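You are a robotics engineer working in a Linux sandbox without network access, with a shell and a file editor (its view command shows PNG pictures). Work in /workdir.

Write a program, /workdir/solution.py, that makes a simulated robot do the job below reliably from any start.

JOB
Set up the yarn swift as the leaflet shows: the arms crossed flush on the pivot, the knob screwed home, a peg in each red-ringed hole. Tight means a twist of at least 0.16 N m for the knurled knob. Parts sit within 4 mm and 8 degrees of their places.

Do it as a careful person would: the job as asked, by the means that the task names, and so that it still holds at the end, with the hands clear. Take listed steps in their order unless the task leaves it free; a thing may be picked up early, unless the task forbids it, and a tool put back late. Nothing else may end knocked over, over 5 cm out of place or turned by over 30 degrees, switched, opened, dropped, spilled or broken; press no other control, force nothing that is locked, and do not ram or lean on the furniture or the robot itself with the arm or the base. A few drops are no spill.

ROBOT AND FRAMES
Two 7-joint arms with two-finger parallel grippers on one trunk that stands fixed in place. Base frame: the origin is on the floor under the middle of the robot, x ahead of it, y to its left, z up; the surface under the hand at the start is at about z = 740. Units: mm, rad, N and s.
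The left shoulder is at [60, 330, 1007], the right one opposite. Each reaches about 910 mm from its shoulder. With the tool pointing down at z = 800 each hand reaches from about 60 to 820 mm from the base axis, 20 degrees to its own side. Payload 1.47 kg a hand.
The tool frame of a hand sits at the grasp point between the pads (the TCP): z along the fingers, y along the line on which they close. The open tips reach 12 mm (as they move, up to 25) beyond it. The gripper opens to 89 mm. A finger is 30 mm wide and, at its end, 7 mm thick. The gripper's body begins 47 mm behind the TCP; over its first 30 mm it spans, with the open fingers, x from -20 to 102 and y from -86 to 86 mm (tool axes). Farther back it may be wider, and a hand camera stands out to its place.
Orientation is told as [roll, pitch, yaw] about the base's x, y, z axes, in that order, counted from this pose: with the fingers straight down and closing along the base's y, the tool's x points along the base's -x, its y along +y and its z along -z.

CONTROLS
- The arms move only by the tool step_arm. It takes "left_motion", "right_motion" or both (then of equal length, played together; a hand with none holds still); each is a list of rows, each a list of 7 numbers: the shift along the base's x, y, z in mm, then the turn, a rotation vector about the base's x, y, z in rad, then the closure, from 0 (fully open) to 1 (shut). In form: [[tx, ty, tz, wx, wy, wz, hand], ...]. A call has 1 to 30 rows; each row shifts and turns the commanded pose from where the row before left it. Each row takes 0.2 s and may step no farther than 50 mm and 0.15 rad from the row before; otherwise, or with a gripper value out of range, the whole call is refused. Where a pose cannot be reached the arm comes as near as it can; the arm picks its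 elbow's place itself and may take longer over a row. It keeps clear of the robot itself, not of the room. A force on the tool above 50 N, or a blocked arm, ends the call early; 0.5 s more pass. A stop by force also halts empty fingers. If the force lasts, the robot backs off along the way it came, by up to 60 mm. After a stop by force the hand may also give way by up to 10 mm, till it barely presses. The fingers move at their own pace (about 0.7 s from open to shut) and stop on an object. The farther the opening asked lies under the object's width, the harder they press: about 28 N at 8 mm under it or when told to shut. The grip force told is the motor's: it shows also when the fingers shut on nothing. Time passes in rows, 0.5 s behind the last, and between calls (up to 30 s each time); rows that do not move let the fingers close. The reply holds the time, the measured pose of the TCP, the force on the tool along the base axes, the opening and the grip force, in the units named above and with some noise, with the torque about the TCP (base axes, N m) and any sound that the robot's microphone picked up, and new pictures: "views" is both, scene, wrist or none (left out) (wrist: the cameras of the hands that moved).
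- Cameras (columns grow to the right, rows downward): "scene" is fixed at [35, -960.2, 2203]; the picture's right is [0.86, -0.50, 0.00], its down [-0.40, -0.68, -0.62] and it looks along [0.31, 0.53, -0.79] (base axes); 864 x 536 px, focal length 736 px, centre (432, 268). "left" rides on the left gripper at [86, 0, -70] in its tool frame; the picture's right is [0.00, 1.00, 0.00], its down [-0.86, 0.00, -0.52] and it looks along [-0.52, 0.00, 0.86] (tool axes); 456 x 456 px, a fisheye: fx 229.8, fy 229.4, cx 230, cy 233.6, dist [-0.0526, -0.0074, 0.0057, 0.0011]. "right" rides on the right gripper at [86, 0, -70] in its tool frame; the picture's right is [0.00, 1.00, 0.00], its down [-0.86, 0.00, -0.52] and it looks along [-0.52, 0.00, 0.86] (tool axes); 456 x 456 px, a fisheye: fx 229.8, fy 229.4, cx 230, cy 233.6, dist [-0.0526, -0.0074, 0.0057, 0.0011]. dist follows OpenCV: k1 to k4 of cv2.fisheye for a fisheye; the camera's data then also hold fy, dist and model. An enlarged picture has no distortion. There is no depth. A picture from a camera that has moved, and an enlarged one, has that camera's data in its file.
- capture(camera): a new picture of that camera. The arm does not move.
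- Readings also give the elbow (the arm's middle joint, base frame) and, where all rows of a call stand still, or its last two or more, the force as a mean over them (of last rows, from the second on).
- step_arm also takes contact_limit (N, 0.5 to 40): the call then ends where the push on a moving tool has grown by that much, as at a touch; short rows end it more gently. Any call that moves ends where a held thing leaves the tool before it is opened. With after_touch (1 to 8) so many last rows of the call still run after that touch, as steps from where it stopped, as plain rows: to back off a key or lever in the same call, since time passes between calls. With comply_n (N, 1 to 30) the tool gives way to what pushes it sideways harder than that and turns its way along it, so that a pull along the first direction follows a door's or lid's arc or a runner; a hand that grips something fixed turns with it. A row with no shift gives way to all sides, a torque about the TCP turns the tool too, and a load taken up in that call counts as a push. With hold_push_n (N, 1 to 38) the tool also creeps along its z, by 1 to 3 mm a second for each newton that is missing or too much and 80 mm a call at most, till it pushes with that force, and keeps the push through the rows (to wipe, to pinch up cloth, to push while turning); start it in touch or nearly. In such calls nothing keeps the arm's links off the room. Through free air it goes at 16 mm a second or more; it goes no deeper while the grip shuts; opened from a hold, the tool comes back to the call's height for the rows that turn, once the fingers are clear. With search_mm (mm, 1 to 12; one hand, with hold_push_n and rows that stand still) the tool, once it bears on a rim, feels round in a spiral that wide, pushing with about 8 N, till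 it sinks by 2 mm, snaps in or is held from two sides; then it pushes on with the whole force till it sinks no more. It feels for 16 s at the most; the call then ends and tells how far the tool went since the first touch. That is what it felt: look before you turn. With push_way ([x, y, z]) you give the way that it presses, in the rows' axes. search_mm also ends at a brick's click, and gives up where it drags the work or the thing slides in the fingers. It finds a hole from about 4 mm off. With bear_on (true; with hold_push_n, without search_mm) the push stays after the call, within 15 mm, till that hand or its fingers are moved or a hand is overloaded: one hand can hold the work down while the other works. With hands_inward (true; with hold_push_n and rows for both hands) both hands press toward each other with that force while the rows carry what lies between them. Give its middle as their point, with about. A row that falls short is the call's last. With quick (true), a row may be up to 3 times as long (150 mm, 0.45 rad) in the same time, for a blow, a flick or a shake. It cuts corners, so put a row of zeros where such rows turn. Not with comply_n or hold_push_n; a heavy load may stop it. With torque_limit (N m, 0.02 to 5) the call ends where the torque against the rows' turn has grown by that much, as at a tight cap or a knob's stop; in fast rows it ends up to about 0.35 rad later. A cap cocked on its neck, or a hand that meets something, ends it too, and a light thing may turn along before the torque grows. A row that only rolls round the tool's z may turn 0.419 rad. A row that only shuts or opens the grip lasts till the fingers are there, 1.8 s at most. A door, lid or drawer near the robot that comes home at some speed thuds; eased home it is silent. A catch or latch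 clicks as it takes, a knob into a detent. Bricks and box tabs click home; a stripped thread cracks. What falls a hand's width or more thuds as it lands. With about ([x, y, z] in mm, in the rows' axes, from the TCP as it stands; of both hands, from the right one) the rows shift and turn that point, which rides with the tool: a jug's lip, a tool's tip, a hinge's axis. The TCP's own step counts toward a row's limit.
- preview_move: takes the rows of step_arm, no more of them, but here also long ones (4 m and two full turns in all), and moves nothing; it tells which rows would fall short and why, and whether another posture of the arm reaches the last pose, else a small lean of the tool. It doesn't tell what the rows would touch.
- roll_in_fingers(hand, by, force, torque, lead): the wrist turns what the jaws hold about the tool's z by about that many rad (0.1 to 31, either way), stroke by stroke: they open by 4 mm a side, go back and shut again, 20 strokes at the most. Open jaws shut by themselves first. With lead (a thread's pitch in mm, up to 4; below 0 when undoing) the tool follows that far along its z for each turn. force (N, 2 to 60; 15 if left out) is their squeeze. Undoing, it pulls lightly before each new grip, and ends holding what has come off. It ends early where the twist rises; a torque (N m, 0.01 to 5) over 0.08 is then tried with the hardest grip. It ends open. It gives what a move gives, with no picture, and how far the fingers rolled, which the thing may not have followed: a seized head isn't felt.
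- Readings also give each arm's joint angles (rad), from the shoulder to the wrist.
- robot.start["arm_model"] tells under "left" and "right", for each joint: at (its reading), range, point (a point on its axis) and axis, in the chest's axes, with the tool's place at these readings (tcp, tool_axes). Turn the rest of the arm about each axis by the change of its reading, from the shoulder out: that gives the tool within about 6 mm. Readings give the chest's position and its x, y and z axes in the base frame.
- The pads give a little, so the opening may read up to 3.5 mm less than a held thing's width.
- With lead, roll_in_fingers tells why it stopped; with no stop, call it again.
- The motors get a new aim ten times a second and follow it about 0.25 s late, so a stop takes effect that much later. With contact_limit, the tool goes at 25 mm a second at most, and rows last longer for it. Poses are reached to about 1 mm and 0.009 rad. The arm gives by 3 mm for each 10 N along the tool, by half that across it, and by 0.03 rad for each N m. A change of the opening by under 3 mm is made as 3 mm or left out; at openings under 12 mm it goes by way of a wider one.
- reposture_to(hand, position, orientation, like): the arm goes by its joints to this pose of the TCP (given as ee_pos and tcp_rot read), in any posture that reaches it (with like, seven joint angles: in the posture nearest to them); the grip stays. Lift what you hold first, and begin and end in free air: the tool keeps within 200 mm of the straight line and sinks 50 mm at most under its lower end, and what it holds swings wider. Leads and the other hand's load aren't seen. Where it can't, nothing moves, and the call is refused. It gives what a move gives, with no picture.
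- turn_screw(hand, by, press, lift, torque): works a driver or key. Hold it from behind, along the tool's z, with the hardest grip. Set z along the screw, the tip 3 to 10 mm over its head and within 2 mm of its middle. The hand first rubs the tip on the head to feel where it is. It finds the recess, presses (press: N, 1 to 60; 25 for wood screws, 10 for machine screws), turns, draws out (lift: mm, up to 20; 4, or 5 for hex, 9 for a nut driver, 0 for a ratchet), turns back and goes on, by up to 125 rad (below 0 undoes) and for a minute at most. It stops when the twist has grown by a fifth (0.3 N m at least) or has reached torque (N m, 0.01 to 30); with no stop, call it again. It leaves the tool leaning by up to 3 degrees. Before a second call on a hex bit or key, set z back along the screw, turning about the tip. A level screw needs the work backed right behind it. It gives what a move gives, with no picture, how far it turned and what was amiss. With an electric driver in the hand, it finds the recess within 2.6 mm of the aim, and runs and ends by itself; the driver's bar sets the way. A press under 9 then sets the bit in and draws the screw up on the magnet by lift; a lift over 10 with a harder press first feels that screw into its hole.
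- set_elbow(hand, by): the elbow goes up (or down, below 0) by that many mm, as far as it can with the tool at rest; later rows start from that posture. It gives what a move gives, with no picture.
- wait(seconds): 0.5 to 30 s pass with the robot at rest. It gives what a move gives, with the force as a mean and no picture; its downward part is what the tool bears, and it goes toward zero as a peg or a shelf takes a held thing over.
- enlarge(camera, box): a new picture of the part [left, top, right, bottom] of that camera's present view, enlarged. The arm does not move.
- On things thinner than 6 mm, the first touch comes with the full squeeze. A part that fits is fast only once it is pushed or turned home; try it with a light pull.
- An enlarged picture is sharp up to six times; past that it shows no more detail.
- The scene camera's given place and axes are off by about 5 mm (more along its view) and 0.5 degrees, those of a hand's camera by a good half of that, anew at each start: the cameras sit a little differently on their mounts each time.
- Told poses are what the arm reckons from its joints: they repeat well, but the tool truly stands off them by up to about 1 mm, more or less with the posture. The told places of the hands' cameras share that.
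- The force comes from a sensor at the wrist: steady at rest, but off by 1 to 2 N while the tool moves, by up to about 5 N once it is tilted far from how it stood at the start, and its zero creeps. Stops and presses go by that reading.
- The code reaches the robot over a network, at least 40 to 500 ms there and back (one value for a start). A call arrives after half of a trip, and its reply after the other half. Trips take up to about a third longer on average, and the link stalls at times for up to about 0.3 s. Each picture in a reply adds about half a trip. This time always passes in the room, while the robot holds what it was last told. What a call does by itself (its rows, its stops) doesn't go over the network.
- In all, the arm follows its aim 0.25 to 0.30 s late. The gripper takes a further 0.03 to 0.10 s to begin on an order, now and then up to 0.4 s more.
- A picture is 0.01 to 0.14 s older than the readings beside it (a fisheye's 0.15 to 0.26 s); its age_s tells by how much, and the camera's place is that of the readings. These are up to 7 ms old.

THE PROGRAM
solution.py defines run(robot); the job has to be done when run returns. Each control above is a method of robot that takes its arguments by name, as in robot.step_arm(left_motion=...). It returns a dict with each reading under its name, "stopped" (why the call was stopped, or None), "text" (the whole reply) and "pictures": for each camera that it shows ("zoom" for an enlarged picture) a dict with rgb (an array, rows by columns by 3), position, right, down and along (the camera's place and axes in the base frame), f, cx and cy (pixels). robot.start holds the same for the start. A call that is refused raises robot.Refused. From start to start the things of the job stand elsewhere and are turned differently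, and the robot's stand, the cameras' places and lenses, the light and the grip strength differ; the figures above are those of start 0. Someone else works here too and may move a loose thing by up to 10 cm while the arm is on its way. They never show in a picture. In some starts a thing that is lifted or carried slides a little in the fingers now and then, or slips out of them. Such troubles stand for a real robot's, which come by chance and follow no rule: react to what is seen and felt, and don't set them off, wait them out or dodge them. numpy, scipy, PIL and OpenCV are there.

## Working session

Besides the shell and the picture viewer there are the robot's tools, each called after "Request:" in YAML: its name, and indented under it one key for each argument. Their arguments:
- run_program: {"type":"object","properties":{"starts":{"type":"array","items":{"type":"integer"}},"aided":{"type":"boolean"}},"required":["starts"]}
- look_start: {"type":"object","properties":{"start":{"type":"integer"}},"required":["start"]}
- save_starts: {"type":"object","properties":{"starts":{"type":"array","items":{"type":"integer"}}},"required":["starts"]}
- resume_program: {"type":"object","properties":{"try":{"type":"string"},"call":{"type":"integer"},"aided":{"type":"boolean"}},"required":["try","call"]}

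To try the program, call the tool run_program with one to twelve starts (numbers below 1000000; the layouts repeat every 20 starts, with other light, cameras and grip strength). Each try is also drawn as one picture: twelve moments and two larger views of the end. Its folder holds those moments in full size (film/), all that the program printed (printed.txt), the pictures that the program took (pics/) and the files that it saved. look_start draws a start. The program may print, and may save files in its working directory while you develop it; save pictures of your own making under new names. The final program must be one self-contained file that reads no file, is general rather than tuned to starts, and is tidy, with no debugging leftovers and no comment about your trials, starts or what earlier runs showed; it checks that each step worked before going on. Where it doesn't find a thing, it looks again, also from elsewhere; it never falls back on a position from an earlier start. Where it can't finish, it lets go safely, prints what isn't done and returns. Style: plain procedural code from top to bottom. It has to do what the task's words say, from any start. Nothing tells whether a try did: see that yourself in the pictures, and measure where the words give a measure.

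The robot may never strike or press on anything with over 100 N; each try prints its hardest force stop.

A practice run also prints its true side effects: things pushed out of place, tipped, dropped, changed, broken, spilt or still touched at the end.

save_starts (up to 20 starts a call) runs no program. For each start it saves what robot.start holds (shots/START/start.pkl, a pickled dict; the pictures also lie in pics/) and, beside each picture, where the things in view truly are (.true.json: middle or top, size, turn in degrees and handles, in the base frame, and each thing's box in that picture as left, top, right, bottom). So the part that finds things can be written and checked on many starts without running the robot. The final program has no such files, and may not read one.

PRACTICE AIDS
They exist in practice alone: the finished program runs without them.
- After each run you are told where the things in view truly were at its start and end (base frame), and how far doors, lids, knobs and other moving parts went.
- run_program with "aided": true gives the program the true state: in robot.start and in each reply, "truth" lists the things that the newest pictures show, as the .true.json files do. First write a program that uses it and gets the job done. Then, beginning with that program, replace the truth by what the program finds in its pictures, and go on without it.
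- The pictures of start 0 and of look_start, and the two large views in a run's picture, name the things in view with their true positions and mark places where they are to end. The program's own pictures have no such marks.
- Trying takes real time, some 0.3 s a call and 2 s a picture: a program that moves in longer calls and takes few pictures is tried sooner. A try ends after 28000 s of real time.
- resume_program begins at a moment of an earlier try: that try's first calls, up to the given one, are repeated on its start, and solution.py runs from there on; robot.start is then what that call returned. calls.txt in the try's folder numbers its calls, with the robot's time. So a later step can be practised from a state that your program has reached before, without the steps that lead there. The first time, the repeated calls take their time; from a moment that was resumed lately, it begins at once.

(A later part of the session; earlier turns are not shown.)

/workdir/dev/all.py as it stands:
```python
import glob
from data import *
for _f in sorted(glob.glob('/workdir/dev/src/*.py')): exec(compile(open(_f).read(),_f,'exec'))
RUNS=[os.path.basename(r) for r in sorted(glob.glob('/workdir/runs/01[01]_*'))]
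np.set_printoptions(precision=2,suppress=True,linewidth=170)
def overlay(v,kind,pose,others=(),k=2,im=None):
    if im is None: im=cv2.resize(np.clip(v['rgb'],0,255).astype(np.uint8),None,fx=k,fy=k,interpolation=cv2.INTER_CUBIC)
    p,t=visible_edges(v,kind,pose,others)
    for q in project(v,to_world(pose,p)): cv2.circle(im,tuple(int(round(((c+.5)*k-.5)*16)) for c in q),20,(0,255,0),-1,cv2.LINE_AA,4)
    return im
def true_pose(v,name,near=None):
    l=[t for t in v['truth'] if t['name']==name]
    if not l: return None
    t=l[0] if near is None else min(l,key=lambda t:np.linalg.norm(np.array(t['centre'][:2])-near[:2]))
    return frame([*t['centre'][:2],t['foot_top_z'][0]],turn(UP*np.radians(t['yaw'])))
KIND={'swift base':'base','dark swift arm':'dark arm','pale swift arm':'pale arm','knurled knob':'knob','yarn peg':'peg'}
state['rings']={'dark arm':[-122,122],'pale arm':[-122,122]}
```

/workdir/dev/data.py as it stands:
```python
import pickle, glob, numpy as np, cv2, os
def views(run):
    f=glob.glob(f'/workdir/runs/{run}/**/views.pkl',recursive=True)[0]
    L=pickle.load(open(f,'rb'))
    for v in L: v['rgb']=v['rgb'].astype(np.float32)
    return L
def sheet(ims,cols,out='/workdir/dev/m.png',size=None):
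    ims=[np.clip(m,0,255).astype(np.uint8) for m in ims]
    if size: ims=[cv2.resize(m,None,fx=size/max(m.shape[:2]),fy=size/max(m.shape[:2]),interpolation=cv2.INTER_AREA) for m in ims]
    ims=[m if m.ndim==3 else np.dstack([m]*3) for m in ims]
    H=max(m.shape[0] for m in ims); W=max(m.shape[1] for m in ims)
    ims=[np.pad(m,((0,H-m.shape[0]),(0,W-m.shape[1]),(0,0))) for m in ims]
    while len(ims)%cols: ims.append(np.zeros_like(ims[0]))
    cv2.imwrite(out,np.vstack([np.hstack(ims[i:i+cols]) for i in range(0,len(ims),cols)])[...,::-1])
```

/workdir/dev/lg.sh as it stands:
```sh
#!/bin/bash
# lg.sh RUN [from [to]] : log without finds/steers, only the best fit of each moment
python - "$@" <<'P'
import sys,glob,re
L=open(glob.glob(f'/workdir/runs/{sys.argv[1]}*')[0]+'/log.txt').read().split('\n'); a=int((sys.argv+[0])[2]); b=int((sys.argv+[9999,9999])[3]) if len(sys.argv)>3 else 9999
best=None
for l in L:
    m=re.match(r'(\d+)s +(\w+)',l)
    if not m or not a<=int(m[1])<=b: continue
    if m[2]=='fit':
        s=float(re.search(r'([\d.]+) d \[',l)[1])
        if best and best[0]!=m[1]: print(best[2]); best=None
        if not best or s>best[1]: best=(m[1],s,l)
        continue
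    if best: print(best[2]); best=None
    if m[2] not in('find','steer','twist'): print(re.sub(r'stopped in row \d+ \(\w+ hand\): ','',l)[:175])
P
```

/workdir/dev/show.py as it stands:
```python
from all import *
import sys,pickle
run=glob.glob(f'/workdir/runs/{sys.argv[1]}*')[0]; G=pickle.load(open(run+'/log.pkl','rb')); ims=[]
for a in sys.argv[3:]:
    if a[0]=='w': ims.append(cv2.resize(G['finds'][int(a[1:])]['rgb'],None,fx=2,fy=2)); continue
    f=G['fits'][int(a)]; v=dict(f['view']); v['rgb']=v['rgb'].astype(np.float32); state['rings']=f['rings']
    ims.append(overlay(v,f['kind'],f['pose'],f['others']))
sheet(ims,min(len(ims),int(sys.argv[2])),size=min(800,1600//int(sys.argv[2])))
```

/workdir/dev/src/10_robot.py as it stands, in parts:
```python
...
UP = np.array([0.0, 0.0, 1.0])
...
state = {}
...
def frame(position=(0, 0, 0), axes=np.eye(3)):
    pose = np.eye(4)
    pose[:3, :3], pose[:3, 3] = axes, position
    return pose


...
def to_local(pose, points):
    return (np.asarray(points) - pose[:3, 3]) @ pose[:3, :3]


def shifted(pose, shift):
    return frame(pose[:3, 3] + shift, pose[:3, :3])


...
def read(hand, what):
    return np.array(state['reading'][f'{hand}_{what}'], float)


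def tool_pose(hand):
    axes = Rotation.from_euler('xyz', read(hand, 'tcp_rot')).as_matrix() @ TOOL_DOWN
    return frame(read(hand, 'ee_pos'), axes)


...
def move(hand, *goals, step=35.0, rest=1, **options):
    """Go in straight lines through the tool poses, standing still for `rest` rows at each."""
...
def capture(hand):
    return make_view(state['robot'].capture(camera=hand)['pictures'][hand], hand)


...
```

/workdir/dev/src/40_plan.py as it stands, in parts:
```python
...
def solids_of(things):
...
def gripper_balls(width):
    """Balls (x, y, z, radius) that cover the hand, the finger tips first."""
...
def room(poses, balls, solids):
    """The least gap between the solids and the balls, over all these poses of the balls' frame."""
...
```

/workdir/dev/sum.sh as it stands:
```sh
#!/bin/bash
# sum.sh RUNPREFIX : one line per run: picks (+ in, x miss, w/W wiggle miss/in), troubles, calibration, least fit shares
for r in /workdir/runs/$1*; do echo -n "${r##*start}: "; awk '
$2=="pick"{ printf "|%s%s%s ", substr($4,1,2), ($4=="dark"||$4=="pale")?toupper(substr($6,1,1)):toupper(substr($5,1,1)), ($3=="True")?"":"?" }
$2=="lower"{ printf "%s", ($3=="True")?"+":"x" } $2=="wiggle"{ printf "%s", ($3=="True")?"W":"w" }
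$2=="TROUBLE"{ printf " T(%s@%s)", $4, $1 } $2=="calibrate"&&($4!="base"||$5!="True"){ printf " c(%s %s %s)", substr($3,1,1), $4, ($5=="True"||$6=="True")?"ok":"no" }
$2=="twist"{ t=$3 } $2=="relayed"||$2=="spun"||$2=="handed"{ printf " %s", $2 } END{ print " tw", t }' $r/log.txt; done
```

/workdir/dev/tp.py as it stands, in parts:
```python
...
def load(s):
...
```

Request:
run_program:
  starts: [1004,1005,1013,1016,1017,1035,1054,1057,1058,1063,1065,1085]

```text
start 1004: the program ran to its end; ended at 426 s after 261 calls; force stops 0; side effects: none; picture: runs/033_start1004/film.png
truly, at the start (base frame, mm): swift base middle [475.0, -150.0, 781.0], turned -53.0 degrees; dark swift arm middle [505.0, 112.0, 749.0], turned 4.0 degrees; pale swift arm middle [561.0, 213.0, 749.0], turned -4.0 degrees; yarn peg middle [316.0, -363.0, 800.0], turned -91.0 degrees; yarn peg middle [368.0, -364.0, 800.0], turned -91.0 degrees; yarn peg middle [420.0, -364.0, 800.0], turned -91.0 degrees; yarn peg middle [472.0, -365.0, 800.0], turned -91.0 degrees; knurled knob middle [562.0, -321.0, 751.0], turned 92.0 degrees; peg holder middle [394.0, -364.0, 750.0], turned -91.0 degrees; knob nut middle [358.0, 338.0, 752.0], turned -90.0 degrees; basket hoop middle [518.0, 380.0, 747.0], turned 0.0 degrees; leaflet middle [814.0, -82.0, 873.0], turned -92.0 degrees; knob nut middle [358.0, 400.0, 752.0], turned -90.0 degrees
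truly, at the end (base frame, mm): swift base middle [475.0, -150.0, 781.0], turned -53.0 degrees; dark swift arm middle [475.0, -150.0, 799.0], turned -127.0 degrees; pale swift arm middle [476.0, -150.0, 799.0], turned -37.0 degrees; yarn peg middle [316.0, -363.0, 800.0], turned -91.0 degrees; yarn peg middle [368.0, -364.0, 800.0], turned -91.0 degrees; yarn peg middle [420.0, -364.0, 800.0], turned -91.0 degrees; yarn peg middle [472.0, -365.0, 800.0], turned -91.0 degrees; knurled knob middle [487.0, -207.0, 764.0], turned 108.0 degrees; felt carrot middle [363.0, 719.0, 798.0], turned -90.0 degrees; felt carrot middle [363.0, 775.0, 798.0], turned -90.0 degrees; basket handle middle [363.0, 560.0, 757.0], turned -90.0 degrees; carrot holder middle [363.0, 775.0, 750.0], turned -90.0 degrees; yellow picket middle [462.0, 774.0, 791.0], turned -90.0 degrees; knob nut middle [358.0, 400.0, 752.0], turned -90.0 degrees; basket base middle [513.0, 585.0, 816.0], turned -90.0 degrees; yellow picket middle [506.0, 774.0, 791.0], turned -90.0 degrees
Trouble: the knob slipped out of the fingers.
Trouble: no hand can bring the knob to its place.
Trouble: no hand can bring the knob to its place.
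Trouble: no hand can bring the knob to its place.
Trouble: no hand can bring the knob to its place.
Trouble: no hand can bring the knob to its place.
Giving up: still in trouble after 6 attempts.
Not done: 4 peg not in place, 1 knob not in place, the knob not tightened.

start 1005: the program ran to its end; ended at 878 s after 472 calls; force stops 0; side effects: none; picture: runs/033_start1005/film.png
truly, at the start (base frame, mm): swift base middle [638.0, 85.0, 781.0], turned 37.0 degrees; dark swift arm middle [530.0, 289.0, 749.0], turned -5.0 degrees; pale swift arm middle [589.0, 392.0, 749.0], turned 0.0 degrees; yarn peg middle [465.0, -207.0, 800.0], turned -83.0 degrees; yarn peg middle [517.0, -201.0, 800.0], turned -83.0 degrees; yarn peg middle [568.0, -194.0, 800.0], turned -83.0 degrees; yarn peg middle [620.0, -188.0, 800.0], turned -83.0 degrees; knurled knob middle [376.0, -98.0, 751.0], turned -51.0 degrees; peg holder middle [543.0, -198.0, 750.0], turned -83.0 degrees; knob nut middle [408.0, 488.0, 752.0], turned -90.0 degrees; knob nut middle [408.0, 550.0, 752.0], turned -90.0 degrees
truly, at the end (base frame, mm): swift base middle [638.0, 85.0, 781.0], turned 37.0 degrees; dark swift arm middle [639.0, 85.0, 799.0], turned 45.0 degrees; pale swift arm middle [639.0, 85.0, 799.0], turned -45.0 degrees; yarn peg middle [465.0, -207.0, 800.0], turned -83.0 degrees; yarn peg middle [517.0, -201.0, 800.0], turned -83.0 degrees; yarn peg middle [568.0, -194.0, 800.0], turned -83.0 degrees; yarn peg middle [620.0, -188.0, 800.0], turned -83.0 degrees; knurled knob middle [619.0, 94.0, 819.0], turned 24.0 degrees; knob nut middle [408.0, 550.0, 752.0], turned -90.0 degrees; basket handle middle [413.0, 710.0, 757.0], turned -90.0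 degrees; knob nut middle [408.0, 488.0, 752.0], turned -90.0 degrees; felt carrot middle [413.0, 869.0, 798.0], turned -90.0 degrees; felt carrot middle [413.0, 925.0, 798.0], turned -90.0 degrees
Trouble: the knob slipped out of the fingers.
Trouble: no loose knob was found.
Trouble: no loose knob was found.
Trouble: no loose knob was found.
Trouble: no loose knob was found.
Trouble: no loose knob was found.
Giving up: still in trouble after 6 attempts.
Not done: 4 peg not in place, 1 knob not in place, the knob not tightened.

start 1013: the program ran to its end; ended at 826 s after 411 calls; force stops 0; side effects: none; picture: runs/033_start1013/film.png
truly, at the start (base frame, mm): swift base middle [546.0, 6.0, 781.0], turned 177.0 degrees; dark swift arm middle [553.0, 141.0, 749.0], turned -1.0 degrees; pale swift arm middle [617.0, 266.0, 749.0], turned -4.0 degrees; yarn peg middle [391.0, -311.0, 800.0], turned -92.0 degrees; yarn peg middle [443.0, -312.0, 800.0], turned -92.0 degrees; yarn peg middle [495.0, -314.0, 800.0], turned -92.0 degrees; yarn peg middle [547.0, -315.0, 800.0], turned -92.0 degrees; knurled knob middle [418.0, -200.0, 751.0], turned -41.0 degrees; peg holder middle [469.0, -313.0, 750.0], turned -92.0 degrees; knob nut middle [408.0, 388.0, 752.0], turned -90.0 degrees; knob nut middle [408.0, 450.0, 752.0], turned -90.0 degrees; basket hoop middle [568.0, 430.0, 747.0], turned 0.0 degrees
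truly, at the end (base frame, mm): swift base middle [546.0, 6.0, 781.0], turned 177.0 degrees; dark swift arm middle [546.0, 7.0, 799.0], turned -42.0 degrees; pale swift arm middle [546.0, 7.0, 799.0], turned 49.0 degrees; yarn peg middle [466.0, -86.0, 848.0], turned 15.0 degrees; yarn peg middle [626.0, 99.0, 848.0], turned -164.0 degrees; yarn peg middle [636.0, -75.0, 848.0], turned 149.0 degrees; yarn peg middle [455.0, 95.0, 849.0], turned -99.0 degrees; knurled knob middle [546.0, 6.0, 820.0], turned -47.0 degrees; basket handle middle [413.0, 610.0, 757.0], turned -90.0 degrees; knob nut middle [408.0, 450.0, 752.0], turned -90.0 degrees; knob nut middle [408.0, 388.0, 752.0], turned -90.0 degrees; basket base middle [563.0, 635.0, 816.0], turned -90.0 degrees
Trouble: the pale arm slipped out of the fingers.
Trouble: the peg slipped out of the fingers.
634s spun 0.3 now 137.51
Trouble: the fingers met something on their way down.
762s relayed peg True
The yarn swift is set up.

start 1016: the program ran to its end; ended at 599 s after 277 calls; force stops 0; side effects: none; picture: runs/033_start1016/film.png
truly, at the start (base frame, mm): swift base middle [605.0, -118.0, 781.0], turned -89.0 degrees; dark swift arm middle [558.0, 159.0, 749.0], turned 1.0 degrees; pale swift arm middle [625.0, 267.0, 749.0], turned -176.0 degrees; yarn peg middle [428.0, -261.0, 800.0], turned -106.0 degrees; yarn peg middle [478.0, -275.0, 800.0], turned -106.0 degrees; yarn peg middle [528.0, -289.0, 800.0], turned -106.0 degrees; yarn peg middle [578.0, -303.0, 800.0], turned -106.0 degrees; knurled knob middle [705.0, -271.0, 751.0], turned 21.0 degrees; peg holder middle [503.0, -282.0, 750.0], turned -106.0 degrees
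truly, at the end (base frame, mm): swift base middle [605.0, -118.0, 781.0], turned -89.0 degrees; dark swift arm middle [605.0, -118.0, 799.0], turned 43.0 degrees; pale swift arm middle [605.0, -118.0, 799.0], turned 134.0 degrees; yarn peg middle [691.0, -205.0, 848.0], turned -56.0 degrees; yarn peg middle [516.0, -201.0, 848.0], turned 144.0 degrees; yarn peg middle [520.0, -31.0, 848.0], turned -55.0 degrees; yarn peg middle [695.0, -35.0, 848.0], turned -81.0 degrees; knurled knob middle [605.0, -118.0, 820.0], turned 3.0 degrees; felt carrot middle [463.0, 769.0, 798.0], turned -90.0 degrees; basket handle middle [463.0, 610.0, 757.0], turned -90.0 degrees; felt carrot middle [463.0, 825.0, 798.0], turned -90.0 degrees; knob nut middle [458.0, 450.0, 752.0], turned -90.0 degrees; carrot holder middle [463.0, 825.0, 750.0], turned -90.0 degrees; knob nut middle [458.0, 388.0, 752.0], turned -90.0 degrees
The yarn swift is set up.

start 1017: the program ran to its end; ended at 635 s after 337 calls; force stops 0; side effects: none; picture: runs/033_start1017/film.png
truly, at the start (base frame, mm): swift base middle [461.0, -203.0, 781.0], turned -89.0 degrees; dark swift arm middle [474.0, 60.0, 749.0], turned -1.0 degrees; pale swift arm middle [485.0, 178.0, 749.0], turned 179.0 degrees; yarn peg middle [353.0, -340.0, 800.0], turned -87.0 degrees; yarn peg middle [405.0, -337.0, 800.0], turned -87.0 degrees; yarn peg middle [457.0, -335.0, 800.0], turned -87.0 degrees; yarn peg middle [509.0, -332.0, 800.0], turned -87.0 degrees; knurled knob middle [590.0, -151.0, 751.0], turned -12.0 degrees; peg holder middle [431.0, -336.0, 750.0], turned -87.0 degrees; leaflet middle [802.0, -41.0, 873.0], turned -85.0 degrees; knob nut middle [358.0, 288.0, 752.0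], turned -90.0 degrees; basket hoop middle [518.0, 330.0, 747.0], turned 0.0 degrees
truly, at the end (base frame, mm): swift base middle [461.0, -203.0, 781.0], turned -89.0 degrees; dark swift arm middle [461.0, -204.0, 799.0], turned -52.0 degrees; pale swift arm middle [461.0, -204.0, 799.0], turned -141.0 degrees; yarn peg middle [366.0, -280.0, 848.0], turned -139.0 degrees; yarn peg middle [536.0, -300.0, 848.0], turned -61.0 degrees; yarn peg middle [555.0, -127.0, 848.0], turned -108.0 degrees; yarn peg middle [386.0, -108.0, 848.0], turned -40.0 degrees; knurled knob middle [461.0, -203.0, 820.0], turned 68.0 degrees; felt carrot middle [363.0, 669.0, 798.0], turned -90.0 degrees; felt carrot middle [363.0, 725.0, 798.0], turned -90.0 degrees; basket handle middle [363.0, 510.0, 757.0], turned -90.0 degrees; carrot holder middle [363.0, 725.0, 750.0], turned -90.0 degrees; yellow picket middle [462.0, 724.0, 791.0], turned -90.0 degrees; yellow picket middle [506.0, 724.0, 791.0], turned -90.0 degrees; basket base middle [513.0, 535.0, 816.0], turned -90.0 degrees; lilac picket middle [550.0, 724.0, 791.0], turned -90.0 degrees
Trouble: the pale arm slipped out of the fingers.
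Trouble: the pale arm slipped out of the fingers.
The yarn swift is set up.

start 1035: the program ran to its end; ended at 550 s after 305 calls; force stops 0; side effects: none; picture: runs/033_start1035/film.png
truly, at the start (base frame, mm): swift base middle [555.0, -22.0, 781.0], turned -169.0 degrees; dark swift arm middle [614.0, 136.0, 749.0], turned -4.0 degrees; pale swift arm middle [787.0, 261.0, 749.0], turned -14.0 degrees; yarn peg middle [513.0, -313.0, 800.0], turned -82.0 degrees; yarn peg middle [564.0, -306.0, 800.0], turned -82.0 degrees; yarn peg middle [616.0, -298.0, 800.0], turned -82.0 degrees; yarn peg middle [667.0, -291.0, 800.0], turned -82.0 degrees; knurled knob middle [729.0, -134.0, 751.0], turned -63.0 degrees; peg holder middle [590.0, -302.0, 750.0], turned -82.0 degrees; knob nut middle [508.0, 388.0, 752.0], turned -90.0 degrees
truly, at the end (base frame, mm): swift base middle [555.0, -22.0, 781.0], turned -169.0 degrees; dark swift arm middle [556.0, -21.0, 799.0], turned -149.0 degrees; pale swift arm middle [556.0, -21.0, 799.0], turned -59.0 degrees; yarn peg middle [619.0, -125.0, 848.0], turned -48.0 degrees; yarn peg middle [451.0, -85.0, 848.0], turned 65.0 degrees; yarn peg middle [492.0, 83.0, 848.0], turned -48.0 degrees; yarn peg middle [660.0, 42.0, 848.0], turned -56.0 degrees; knurled knob middle [555.0, -22.0, 820.0], turned -40.0 degrees; felt carrot middle [513.0, 769.0, 798.0], turned -90.0 degrees; basket handle middle [513.0, 610.0, 757.0], turned -90.0 degrees; felt carrot middle [513.0, 825.0, 798.0], turned -90.0 degrees; knob nut middle [508.0, 450.0, 752.0], turned -90.0 degrees
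Trouble: the dark arm slipped out of the fingers.
The yarn swift is set up.

start 1054: the program ran to its end; ended at 630 s after 328 calls; force stops 0; side effects: none; picture: runs/033_start1054/film.png
truly, at the start (base frame, mm): swift base middle [641.0, -174.0, 781.0], turned 118.0 degrees; dark swift arm middle [583.0, 0.0, 749.0], turned -9.0 degrees; pale swift arm middle [557.0, 148.0, 749.0], turned -1.0 degrees; yarn peg middle [563.0, -397.0, 800.0], turned -74.0 degrees; yarn peg middle [613.0, -383.0, 800.0], turned -74.0 degrees; yarn peg middle [663.0, -369.0, 800.0], turned -74.0 degrees; yarn peg middle [713.0, -354.0, 800.0], turned -74.0 degrees; knurled knob middle [780.0, -394.0, 751.0], turned 0.0 degrees; peg holder middle [638.0, -376.0, 750.0], turned -74.0 degrees; knob nut middle [458.0, 288.0, 752.0], turned -90.0 degrees; knob nut middle [458.0, 350.0, 752.0], turned -90.0 degrees
truly, at the end (base frame, mm): swift base middle [641.0, -174.0, 781.0], turned 118.0 degrees; dark swift arm middle [641.0, -175.0, 799.0], turned 22.0 degrees; pale swift arm middle [642.0, -174.0, 799.0], turned -68.0 degrees; yarn peg middle [563.0, -397.0, 800.0], turned -74.0 degrees; yarn peg middle [613.0, -383.0, 800.0], turned -74.0 degrees; yarn peg middle [663.0, -369.0, 800.0], turned -74.0 degrees; yarn peg middle [713.0, -354.0, 800.0], turned -74.0 degrees; knurled knob middle [781.0, -359.0, 751.0], turned 15.0 degrees; felt carrot middle [463.0, 669.0, 798.0], turned -90.0 degrees; felt carrot middle [463.0, 725.0, 798.0], turned -90.0 degrees; basket handle middle [463.0, 510.0, 757.0], turned -90.0 degrees; carrot holder middle [463.0, 725.0, 750.0], turned -90.0 degrees; yellow picket middle [562.0, 724.0, 791.0],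 turned -90.0 degrees
Trouble: the pale arm slipped out of the fingers.
228s spun -0.3 now 22.92
Trouble: the fingers met something on their way down.
Trouble: the fingers met something on their way down.
Trouble: the knob slipped out of the fingers.
Trouble: no hand can bring the knob to its place.
Trouble: no hand can bring the knob to its place.
Trouble: no hand can bring the knob to its place.
Giving up: still in trouble after 6 attempts.
Not done: 4 peg not in place, 1 knob not in place, the knob not tightened.

start 1057: the program ran to its end; ended at 808 s after 445 calls; force stops 0; side effects: none; picture: runs/033_start1057/film.png
truly, at the start (base frame, mm): swift base middle [461.0, -203.0, 781.0], turned -89.0 degrees; dark swift arm middle [474.0, 60.0, 749.0], turned -1.0 degrees; pale swift arm middle [485.0, 178.0, 749.0], turned 179.0 degrees; yarn peg middle [353.0, -340.0, 800.0], turned -87.0 degrees; yarn peg middle [405.0, -337.0, 800.0], turned -87.0 degrees; yarn peg middle [457.0, -335.0, 800.0], turned -87.0 degrees; yarn peg middle [509.0, -332.0, 800.0], turned -87.0 degrees; knurled knob middle [590.0, -151.0, 751.0], turned -12.0 degrees; peg holder middle [431.0, -336.0, 750.0], turned -87.0 degrees; leaflet middle [802.0, -41.0, 873.0], turned -85.0 degrees; knob nut middle [358.0, 288.0, 752.0], turned -90.0 degrees
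truly, at the end (base frame, mm): swift base middle [461.0, -203.0, 781.0], turned -89.0 degrees; dark swift arm middle [461.0, -203.0, 799.0], turned -52.0 degrees; pale swift arm middle [461.0, -203.0, 799.0], turned -142.0 degrees; yarn peg middle [365.0, -278.0, 848.0], turned -138.0 degrees; yarn peg middle [537.0, -298.0, 848.0], turned -41.0 degrees; yarn peg middle [385.0, -107.0, 848.0], turned -41.0 degrees; yarn peg middle [556.0, -127.0, 848.0], turned -160.0 degrees; knurled knob middle [461.0, -203.0, 820.0], turned 85.0 degrees; felt carrot middle [363.0, 669.0, 798.0], turned -90.0 degrees; felt carrot middle [363.0, 725.0, 798.0], turned -90.0 degrees; basket handle middle [363.0, 510.0, 757.0], turned -90.0 degrees; carrot holder middle [363.0, 725.0, 750.0], turned -90.0 degrees; yellow picket middle [462.0, 724.0, 791.0], turned -90.0 degrees; yellow picket middle [506.0, 724.0, 791.0], turned -90.0 degrees; basket base middle [513.0, 535.0, 816.0], turned -90.0 degrees; knob nut middle [358.0, 350.0, 752.0], turned -90.0 degrees
Trouble: the dark arm slipped out of the fingers.
Trouble: the knob and its place could not be made out.
Trouble: no loose peg was found.
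The yarn swift is set up.

start 1058: the program ran to its end; ended at 1391 s after 767 calls; force stops 0; side effects: none; picture: runs/033_start1058/film.png
truly, at the start (base frame, mm): swift base middle [721.0, -114.0, 781.0], turned 9.0 degrees; dark swift arm middle [621.0, 134.0, 749.0], turned -179.0 degrees; pale swift arm middle [650.0, 245.0, 749.0], turned -165.0 degrees; yarn peg middle [491.0, -364.0, 800.0], turned -90.0 degrees; yarn peg middle [543.0, -363.0, 800.0], turned -90.0 degrees; yarn peg middle [595.0, -363.0, 800.0], turned -90.0 degrees; yarn peg middle [647.0, -363.0, 800.0], turned -90.0 degrees; knurled knob middle [496.0, -292.0, 751.0], turned -125.0 degrees; peg holder middle [569.0, -363.0, 750.0], turned -90.0 degrees; knob nut middle [508.0, 338.0, 752.0], turned -90.0 degrees; knob nut middle [508.0, 400.0, 752.0], turned -90.0 degrees; basket hoop middle [668.0, 380.0, 747.0], turned 0.0 degrees
truly, at the end (base frame, mm): swift base middle [721.0, -114.0, 781.0], turned 9.0 degrees; dark swift arm middle [722.0, -114.0, 799.0], turned -135.0 degrees; pale swift arm middle [722.0, -114.0, 799.0], turned 135.0 degrees; yarn peg middle [808.0, -28.0, 848.0], turned -119.0 degrees; yarn peg middle [543.0, -363.0, 800.0], turned -90.0 degrees; yarn peg middle [808.0, -200.0, 848.0], turned 11.0 degrees; yarn peg middle [636.0, -27.0, 848.0], turned -45.0 degrees; knurled knob middle [721.0, -114.0, 820.0], turned 132.0 degrees; felt carrot middle [513.0, 719.0, 798.0], turned -90.0 degrees; felt carrot middle [513.0, 775.0, 798.0], turned -90.0 degrees; basket handle middle [513.0, 560.0, 757.0], turned -90.0 degrees; carrot holder middle [513.0, 775.0, 750.0], turned -90.0 degrees
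Trouble: the knob slipped out of the fingers.
Trouble: the knob is not where it was seen.
Trouble: the peg is not where it was seen.
Trouble: the peg is not where it was seen.
Trouble: no loose peg was found.
Trouble: no loose peg was found.
Trouble: no loose peg was found.
Trouble: no loose peg was found.
Trouble: no loose peg was found.
Trouble: no loose peg was found.
Giving up: still in trouble after 6 attempts.
Not done: 1 peg not in place.

start 1063: the program ran to its end; ended at 635 s after 323 calls; force stops 0; side effects: none; picture: runs/033_start1063/film.png
truly, at the start (base frame, mm): swift base middle [337.0, 72.0, 781.0], turned 126.0 degrees; dark swift arm middle [471.0, 244.0, 749.0], turned -2.0 degrees; pale swift arm middle [473.0, 342.0, 749.0], turned -9.0 degrees; yarn peg middle [343.0, -200.0, 800.0], turned -79.0 degrees; yarn peg middle [394.0, -190.0, 800.0], turned -79.0 degrees; yarn peg middle [445.0, -180.0, 800.0], turned -79.0 degrees; yarn peg middle [497.0, -170.0, 800.0], turned -79.0 degrees; knurled knob middle [583.0, -85.0, 751.0], turned -77.0 degrees; peg holder middle [420.0, -185.0, 750.0], turned -79.0 degrees; leaflet middle [747.0, -21.0, 873.0], turned -87.0 degrees; knob nut middle [358.0, 438.0, 752.0], turned -90.0 degrees; basket hoop middle [518.0, 480.0, 747.0], turned 0.0 degrees; knob nut middle [358.0, 500.0, 752.0], turned -90.0 degrees
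truly, at the end (base frame, mm): swift base middle [356.0, -15.0, 781.0], turned 123.0 degrees; dark swift arm middle [356.0, -15.0, 799.0], turned 59.0 degrees; pale swift arm middle [356.0, -15.0, 799.0], turned -31.0 degrees; yarn peg middle [251.0, 48.0, 848.0], turned 161.0 degrees; yarn peg middle [418.0, 91.0, 848.0], turned -113.0 degrees; yarn peg middle [294.0, -119.0, 848.0], turned -111.0 degrees; yarn peg middle [460.0, -77.0, 848.0], turned -155.0 degrees; knurled knob middle [356.0, -15.0, 820.0], turned -68.0 degrees; basket handle middle [363.0, 660.0, 757.0], turned -90.0 degrees; knob nut middle [358.0, 500.0, 752.0], turned -90.0 degrees; knob nut middle [358.0, 438.0, 752.0], turned -90.0 degrees; basket base middle [513.0, 685.0, 816.0], turned -90.0 degrees; carrot holder middle [363.0, 875.0, 750.0], turned -90.0 degrees; basket hoop middle [518.0, 480.0, 747.0], turned 0.0 degrees
Trouble: the dark arm slipped out of the fingers.
215s handed over right
242s relayed dark arm True
The yarn swift is set up.

start 1065: the program ran to its end; ended at 523 s after 295 calls; force stops 0; side effects: none; picture: runs/033_start1065/film.png
truly, at the start (base frame, mm): swift base middle [638.0, 85.0, 781.0], turned 37.0 degrees; dark swift arm middle [530.0, 289.0, 749.0], turned -5.0 degrees; pale swift arm middle [589.0, 392.0, 749.0], turned 0.0 degrees; yarn peg middle [465.0, -207.0, 800.0], turned -83.0 degrees; yarn peg middle [517.0, -201.0, 800.0], turned -83.0 degrees; yarn peg middle [568.0, -194.0, 800.0], turned -83.0 degrees; yarn peg middle [620.0, -188.0, 800.0], turned -83.0 degrees; knurled knob middle [376.0, -98.0, 751.0], turned -51.0 degrees; peg holder middle [543.0, -198.0, 750.0], turned -83.0 degrees; knob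 nut middle [408.0, 488.0, 752.0], turned -90.0 degrees
truly, at the end (base frame, mm): swift base middle [639.0, 85.0, 781.0], turned 37.0 degrees; dark swift arm middle [638.0, 85.0, 799.0], turned 33.0 degrees; pale swift arm middle [639.0, 85.0, 799.0], turned -56.0 degrees; yarn peg middle [741.0, 151.0, 848.0], turned -113.0 degrees; yarn peg middle [571.0, 186.0, 848.0], turned -179.0 degrees; yarn peg middle [707.0, -17.0, 848.0], turned -136.0 degrees; yarn peg middle [536.0, 19.0, 848.0], turned -110.0 degrees; knurled knob middle [639.0, 85.0, 820.0], turned 34.0 degrees; knob nut middle [408.0, 550.0, 752.0], turned -90.0 degrees; basket handle middle [413.0, 710.0, 757.0], turned -90.0 degrees; knob nut middle [408.0, 488.0, 752.0], turned -90.0 degrees
Trouble: the peg slipped out of the fingers.
486s spun -0.15 now 36.67
The yarn swift is set up.

start 1085: the program ran to its end; ended at 643 s after 323 calls; force stops 0; side effects: none; picture: runs/033_start1085/film.png
truly, at the start (base frame, mm): swift base middle [638.0, 85.0, 781.0], turned 37.0 degrees; dark swift arm middle [530.0, 289.0, 749.0], turned -5.0 degrees; pale swift arm middle [589.0, 392.0, 749.0], turned 0.0 degrees; yarn peg middle [465.0, -207.0, 800.0], turned -83.0 degrees; yarn peg middle [517.0, -201.0, 800.0], turned -83.0 degrees; yarn peg middle [568.0, -194.0, 800.0], turned -83.0 degrees; yarn peg middle [620.0, -188.0, 800.0], turned -83.0 degrees; knurled knob middle [376.0, -98.0, 751.0], turned -51.0 degrees; peg holder middle [543.0, -198.0, 750.0], turned -83.0 degrees; knob nut middle [408.0, 488.0, 752.0], turned -90.0 degrees
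truly, at the end (base frame, mm): swift base middle [638.0, 85.0, 781.0], turned 37.0 degrees; dark swift arm middle [639.0, 86.0, 799.0], turned 46.0 degrees; pale swift arm middle [638.0, 86.0, 799.0], turned 136.0 degrees; yarn peg middle [724.0, 173.0, 848.0], turned -122.0 degrees; yarn peg middle [551.0, 171.0, 848.0], turned -55.0 degrees; yarn peg middle [727.0, 1.0, 848.0], turned -78.0 degrees; yarn peg middle [554.0, -2.0, 848.0], turned -159.0 degrees; knurled knob middle [638.0, 85.0, 820.0], turned 28.0 degrees; knob nut middle [408.0, 550.0, 752.0], turned -90.0 degrees; basket handle middle [413.0, 710.0, 757.0], turned -90.0 degrees; knob nut middle [408.0, 488.0, 752.0], turned -90.0 degrees; felt carrot middle [413.0, 869.0, 798.0], turned -90.0 degrees; felt carrot middle [413.0, 925.0, 798.0], turned -90.0 degrees
Trouble: the pale arm slipped out of the fingers.
235s handed over left
275s relayed pale arm True
The yarn swift is set up.
```

```bash
cd /workdir
dev/sum.sh 033; dev/lg.sh 033_start1054 280 520 | cut -c1-220; dev/lg.sh 019_start34 | grep -B4 -A2 TROUBLE | cut -c1-200
```

```text
1004: |daL xW|paL xW|knR  T(sight_seat@175s) relayed T(mount@221s) relayed T(mount@270s) relayed T(mount@318s) relayed T(mount@368s) relayed T(mount@417s) tw 
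1005: |daL +|paL xwxW|knL  T(sight_seat@196s) T(mount@312s) T(mount@447s) T(mount@584s) T(mount@721s) T(mount@856s) tw 
1013: |daL +|paL  T(go@138s)|paL +|knL +|peR +|peR  T(sight_seat@476s)|peR +|peR + relayed spun T(pick_up@653s)|peL + relayed|peL + tw 0.23
1016: |daR +|paL xwxwxwxw+|knR +|peR +|peR +|peR +|peR + tw 0.23
1017: |daL +|paR  T(go@143s)|paR  T(go@213s)|paR xW|knR +|peR +|peR +|peR +|peR + tw 0.21
1035: |daL  T(sight_seat@97s)|daL +|paL xW|knR +|peR +|peR +|peR +|peR + tw 0.22
1054: |daR +|paR  T(sight_seat@142s) relayed spun|paR xW T(pick_up@282s) T(pick_up@348s)|knR  T(go@422s) relayed T(mount@479s) relayed T(mount@544s) relayed T(mount@611s) tw 
1057: |daL  T(sight_seat@98s)|daL +|paR xW|knR  T(sight_seat@338s)+|knR +|peR +|peR +|peR +|peR + T(mount@715s)|peR + tw 0.23
1058: |daR +|paR +|knR  T(sight_seat@195s) T(pick_up@256s)|knR +|peR +|peR + T(pick_up@552s) T(pick_up@610s)|peR + T(mount@710s) T(mount@828s) T(mount@962s) T(mount@1093s) T(mount@1230s) T(mount@1367s) tw 0.26
1063:  c(r base no) c(r dark ok) c(l base no) c(l dark ok)|daR  T(sight_seat@124s)|daR  handed+ relayed|daR +|paL +|knL +|peL +|peL +|peL +|peL + tw 0.25
1065: |daL +|paL xW|knL +|peL +|peL +|peL +|peR  T(sight_seat@412s) relayed spun|peL + tw 0.24
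1085: |daL +|paL  T(sight_seat@137s)|paL  handed+ relayed|paL +|knL +|peL +|peL +|peL +|peR + tw 0.3
282s  stop right the force on the tool changed by as muc [778.5, -392.0, 783.8]
282s TROUBLE in pick_up the fingers met something on their way down [778.5, -392.0, 783.8]
325s survey 13 [641.0, -173.0] [('peg', False, 713, -353, 747), ('peg', False, 662, -368, 747), ('peg', False, 563, -395, 747), ('peg', False, 614, -383, 747), ('knob', True, 
338s  fit 73 knob  0.77 d [1.3, -1.17, 0.12] [0.04, 0.22, 0.0] at [780.24, -393.16, 740.12]
338s examined knob True [780.24, -393.16, 740.12] up [-0.0, 0.0, 1.0]
343s  fit 89 knob  0.77 d [0.09, -0.27, 0.36] [-0.04, -0.12, 0.0] at [780.36, -393.44, 740.48]
348s  stop right the force on the tool changed by as muc [779.3, -391.8, 783.9]
348s TROUBLE in pick_up the fingers met something on their way down [779.3, -391.8, 783.9]
393s survey 13 [641.0, -173.0] [('peg', False, 713, -353, 747), ('peg', False, 662, -368, 747), ('peg', False, 563, -395, 747), ('peg', False, 614, -383, 747), ('knob', True, 
407s  fit 91 knob  0.77 d [1.43, -0.99, -0.16] [-0.03, 0.24, 0.0] at [780.37, -393.0, 739.84]
407s examined knob True [780.36, -393.0, 739.83] up [-0.0, -0.0, 1.0]
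412s  fit 107 knob  0.77 d [0.27, -0.2, 0.46] [-0.02, -0.12, -0.0] at [780.66, -393.2, 740.29]
420s pick True knob right lean (0.2, 0) w 33.7 F 24.6 twist -0.47
422s  stop right the held thing left the tool; the comma [786.4, -301.4, 831.7]
422s TROUBLE in go the knob slipped out of the fingers [786.4, -301.4, 831.7]
466s survey 13 [644.0, -176.0] [('peg', False, 713, -353, 747), ('peg', False, 566, -395, 747), ('peg', False, 662, -368, 747), ('peg', False, 614, -383, 747), ('knob', True, 
479s  fit 109 knob  0.84 d [-0.88, -2.46, 0.03] [-0.03, 0.07, 0.0] at [781.11, -358.47, 740.03]
479s examined knob True [781.11, -358.47, 740.03] up [-0.0, -0.0, 1.0]
479s relayed knob False
479s TROUBLE in mount no hand can bring the knob to its place [738.3, -355.6, 847.6]
190s  stop right the force on the tool changed by as mu [611.1, -143.9, 815.7]
190s  lower True at [0.26, 0.11, 0.77] F [-0.4, -0.4, 0.2]
193s  fit 13 pale arm  0.88 d [0.0, -1.17, 0.05] [0.18, 0.35, 0.03] at [641.04, -174.32, 790.05]
193s sits pale arm True
193s TROUBLE in travel no clear way for the hand [610.3, -143.8, 870.7]
244s survey 12 [641.0, -170.0] [('peg', False, 662, -365, 747), ('peg', False, 563, -395, 747), ('peg', False, 614, -380, 747), ('peg', False, 713, -353, 747), ('knob', False,
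257s  fit 15 knob  0.8 d [0.02, -0.01, 0.04] [0.01, -0.05, 0.0] at [780.19, -394.38, 740.35]
263s  stop right the force on the tool changed by as muc [778.7, -393.5, 783.8]
263s TROUBLE in pick_up the fingers met something on their way down [778.7, -393.5, 783.8]
313s survey 12 [641.0, -173.0] [('peg', False, 713, -353, 747), ('peg', False, 563, -395, 747), ('peg', False, 665, -368, 747), ('peg', False, 614, -383, 747), ('knob', False,
327s  fit 16 knob  0.68 d [1.92, -2.12, 0.15] [0.0, -0.02, 0.0] at [780.93, -394.12, 740.15]
```

View /workdir/runs/033_start1054/film.png

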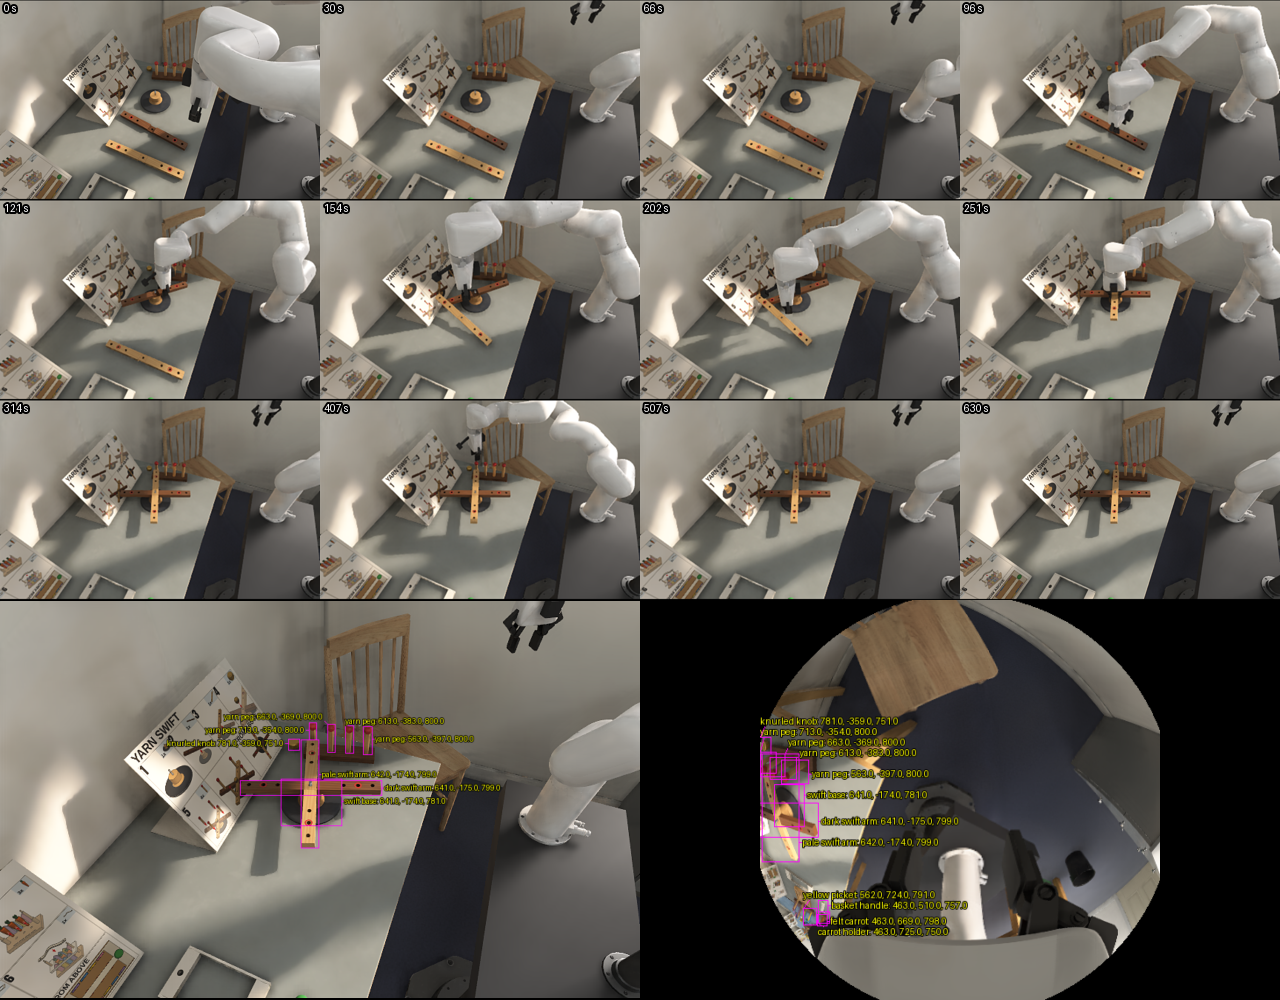

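```bash
cd /workdir/dev && cat > z.py <<'E'
from all import *
import pickle
for run,i,stop in (('033_start1054',89,[779.3, -391.8, 783.9]),('033_start1054',107,[780,-393,767]),('019_start34',15,[778.7, -393.5, 783.8])):
    G=pickle.load(open(f'/workdir/runs/{run}/log.pkl','rb')); T=G['fits'][i]['view']['tool'].copy(); T[:3,3]=stop
    peg=frame([713,-354,747])
    print(run,i,'axes z',T[:3,2],'x',T[:3,0],'peg top',to_local(T,[713,-354,853]),'head',to_local(T,[713,-354,844]),'room',room([T],gripper_balls(52),solids_of([('peg',peg)])))
    print('holder corners',to_local(T,[[738-7,-347+25,760],[738+7,-347-25,760]]))
    print([l for l in G['lines'] if 'leaflet' in l][:2])
E
python z.py; python show.py 033_start1054 2 89 107
```

```text
033_start1054 89 axes z [ 0.17 -0.1  -0.98] x [ 0.85 -0.49  0.19] peg top [-61.4    0.9  -82.64] head [-63.15   0.86 -73.81] room 16.445548880057352
holder corners [[-79.99 -36.18   8.34]
 [-43.5    0.02  15.73]]
['41s  find leaflet 0 views to 10 [(0.69, 794, 535), (0.47, 809, -152)]', '187s  find leaflet 0 views to 23 [(0.73, 797, 538), (0.48, 350, -245)]']
033_start1054 107 axes z [ 0.17 -0.1  -0.98] x [ 0.85 -0.49  0.2 ] peg top [-59.19  -0.29 -99.51] head [-60.95  -0.31 -90.69] room 11.377302410204067
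holder corners [[-77.65 -37.27  -8.47]
 [-41.39  -0.85  -1.13]]
['41s  find leaflet 0 views to 10 [(0.69, 794, 535), (0.47, 809, -152)]', '187s  find leaflet 0 views to 23 [(0.73, 797, 538), (0.48, 350, -245)]']
019_start34 15 axes z [ 0.17 -0.1  -0.98] x [ 0.85 -0.49  0.2 ] peg top [-61.29  -1.35 -83.11] head [-63.08  -1.36 -74.29] room 16.052205657311085
holder corners [[-80.18 -38.24   7.87]
 [-43.88  -1.88  15.34]]
['47s  find leaflet 0 views to 10 [(0.85, 794, 544), (0.79, 800, -146)]', '244s  find leaflet 0 views to 22 [(0.84, 794, 544), (0.46, 806, -140)]']
```

View /workdir/dev/m.png

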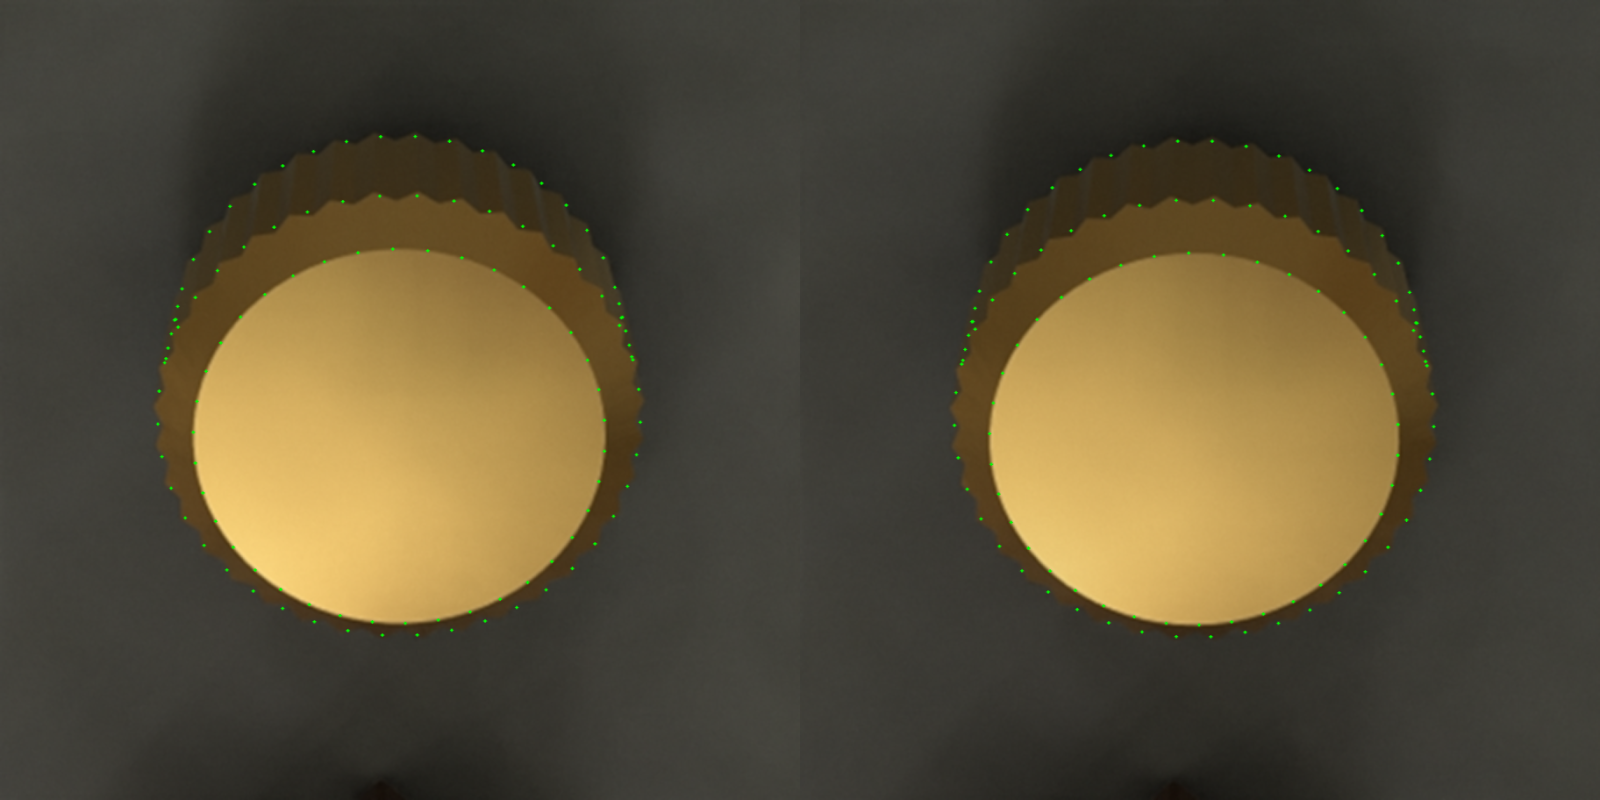

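```bash
cd /workdir && awk '$2>272 && $2<286' runs/033_start1054/calls.txt; cat dev/src/10_robot.py > solution.py; cat >> solution.py <<'E'

def run(robot):
    h='right'
    state.update(robot=robot, reading=robot.start, aim={}, width={h:52}, shoulder={h:np.array([60,-330,1007.])})
    state['aim'][h]=top=tool_pose(h)
    def rep(tag):
        print(tag, np.round(tool_pose(h)[:3,3],1), read(h,'wrist_force'), read(h,'torque'), read(h,'width'), (state['reading']['stopped'] or '')[:200])
    rep('start'); print(read(h,'joint angles'))
    move(h, shifted(top,-UP*28), step=4, rest=0, contact_limit=5); rep('sink')
    move(h, top, step=5)
    for k in range(1,8):
        move(h, shifted(top,-UP*4*k), step=4, rest=3); rep(k)
        if np.linalg.norm(read(h,'wrist_force'))>9: break
    robot.capture(camera='right'); robot.capture(camera='scene')
E
```

```text
137 275.7 s step_arm
138 276.0 s enlarge
139 277.6 s step_arm
140 278.7 s step_arm
141 279.9 s step_arm
142 281.9 s step_arm
143 283.3 s step_arm
144 285.2 s step_arm
```

Request:
resume_program:
  try: "033_start1054"
  call: 141

```text
start 1054: the program ran to its end; ended at 294 s after 10 calls; force stops 0; side effects: swift peg is still touched; picture: runs/034_start1054/film.png
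truly, at the start (base frame, mm): swift base middle [641.0, -174.0, 781.0], turned 118.0 degrees; dark swift arm middle [583.0, 0.0, 749.0], turned -9.0 degrees; pale swift arm middle [557.0, 148.0, 749.0], turned -1.0 degrees; yarn peg middle [563.0, -397.0, 800.0], turned -74.0 degrees; yarn peg middle [613.0, -383.0, 800.0], turned -74.0 degrees; yarn peg middle [663.0, -369.0, 800.0], turned -74.0 degrees; yarn peg middle [713.0, -354.0, 800.0], turned -74.0 degrees; knurled knob middle [780.0, -394.0, 751.0], turned 0.0 degrees; peg holder middle [638.0, -376.0, 750.0], turned -74.0 degrees; knob nut middle [458.0, 288.0, 752.0], turned -90.0 degrees; knob nut middle [458.0, 350.0, 752.0], turned -90.0 degrees
truly, at the end (base frame, mm): swift base middle [641.0, -174.0, 781.0], turned 118.0 degrees; dark swift arm middle [641.0, -175.0, 799.0], turned 22.0 degrees; pale swift arm middle [642.0, -174.0, 799.0], turned -68.0 degrees; yarn peg middle [563.0, -397.0, 800.0], turned -74.0 degrees; yarn peg middle [613.0, -383.0, 800.0], turned -74.0 degrees; yarn peg middle [663.0, -369.0, 800.0], turned -74.0 degrees; yarn peg middle [714.0, -355.0, 800.0], turned -74.0 degrees; knurled knob middle [780.0, -394.0, 751.0], turned 0.0 degrees; peg holder middle [638.0, -376.0, 750.0], turned -74.0 degrees; leaflet middle [896.0, -142.0, 873.0], turned -86.0 degrees; felt carrot middle [463.0, 669.0, 798.0], turned -90.0 degrees; felt carrot middle [463.0, 725.0, 798.0], turned -90.0 degrees; basket handle middle [463.0, 510.0, 757.0], turned -90.0 degrees; carrot holder middle [463.0, 725.0, 750.0], turned -90.0 degrees; yellow picket middle [562.0, 724.0, 791.0], turned -90.0 degrees
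start [ 777.5 -391.9  796.6] [0.1 0.  0.5] [0.03 0.02 0.01] 52.4 
[ 0.065  0.953 -0.208  1.175  0.11   0.846  0.417]
sink [ 778.  -392.1  783.3] [ 0.1 -0.1  0. ] [0.03 0.02 0.01] 52.4 stopped in row 6 (right hand): the force on the tool changed by as much as was asked; the commanded pose now lies on the row's line, as far along as the tool got
1 [ 776.4 -391.5  792.7] [ 0.1 -0.2 -0.1] [0.04 0.01 0.02] 52.4 
2 [ 776.5 -391.3  789. ] [0.2 0.3 0.1] [-0.04  0.03  0.  ] 52.4 
3 [ 776.8 -391.5  785.2] [ 0.  -0.2  0.4] [0.03 0.02 0.  ] 52.4 
4 [ 777.4 -391.3  783.8] [-0.1  0.1  3.5] [0.1  0.22 0.01] 52.4 
5 [ 778.1 -391.4  783.5] [-0.1  0.   7.1] [0.22 0.46 0.01] 52.4 
6 [ 778.6 -391.6  783.3] [-0.2 -0.5 11.6] [0.4  0.72 0.04] 52.4
```

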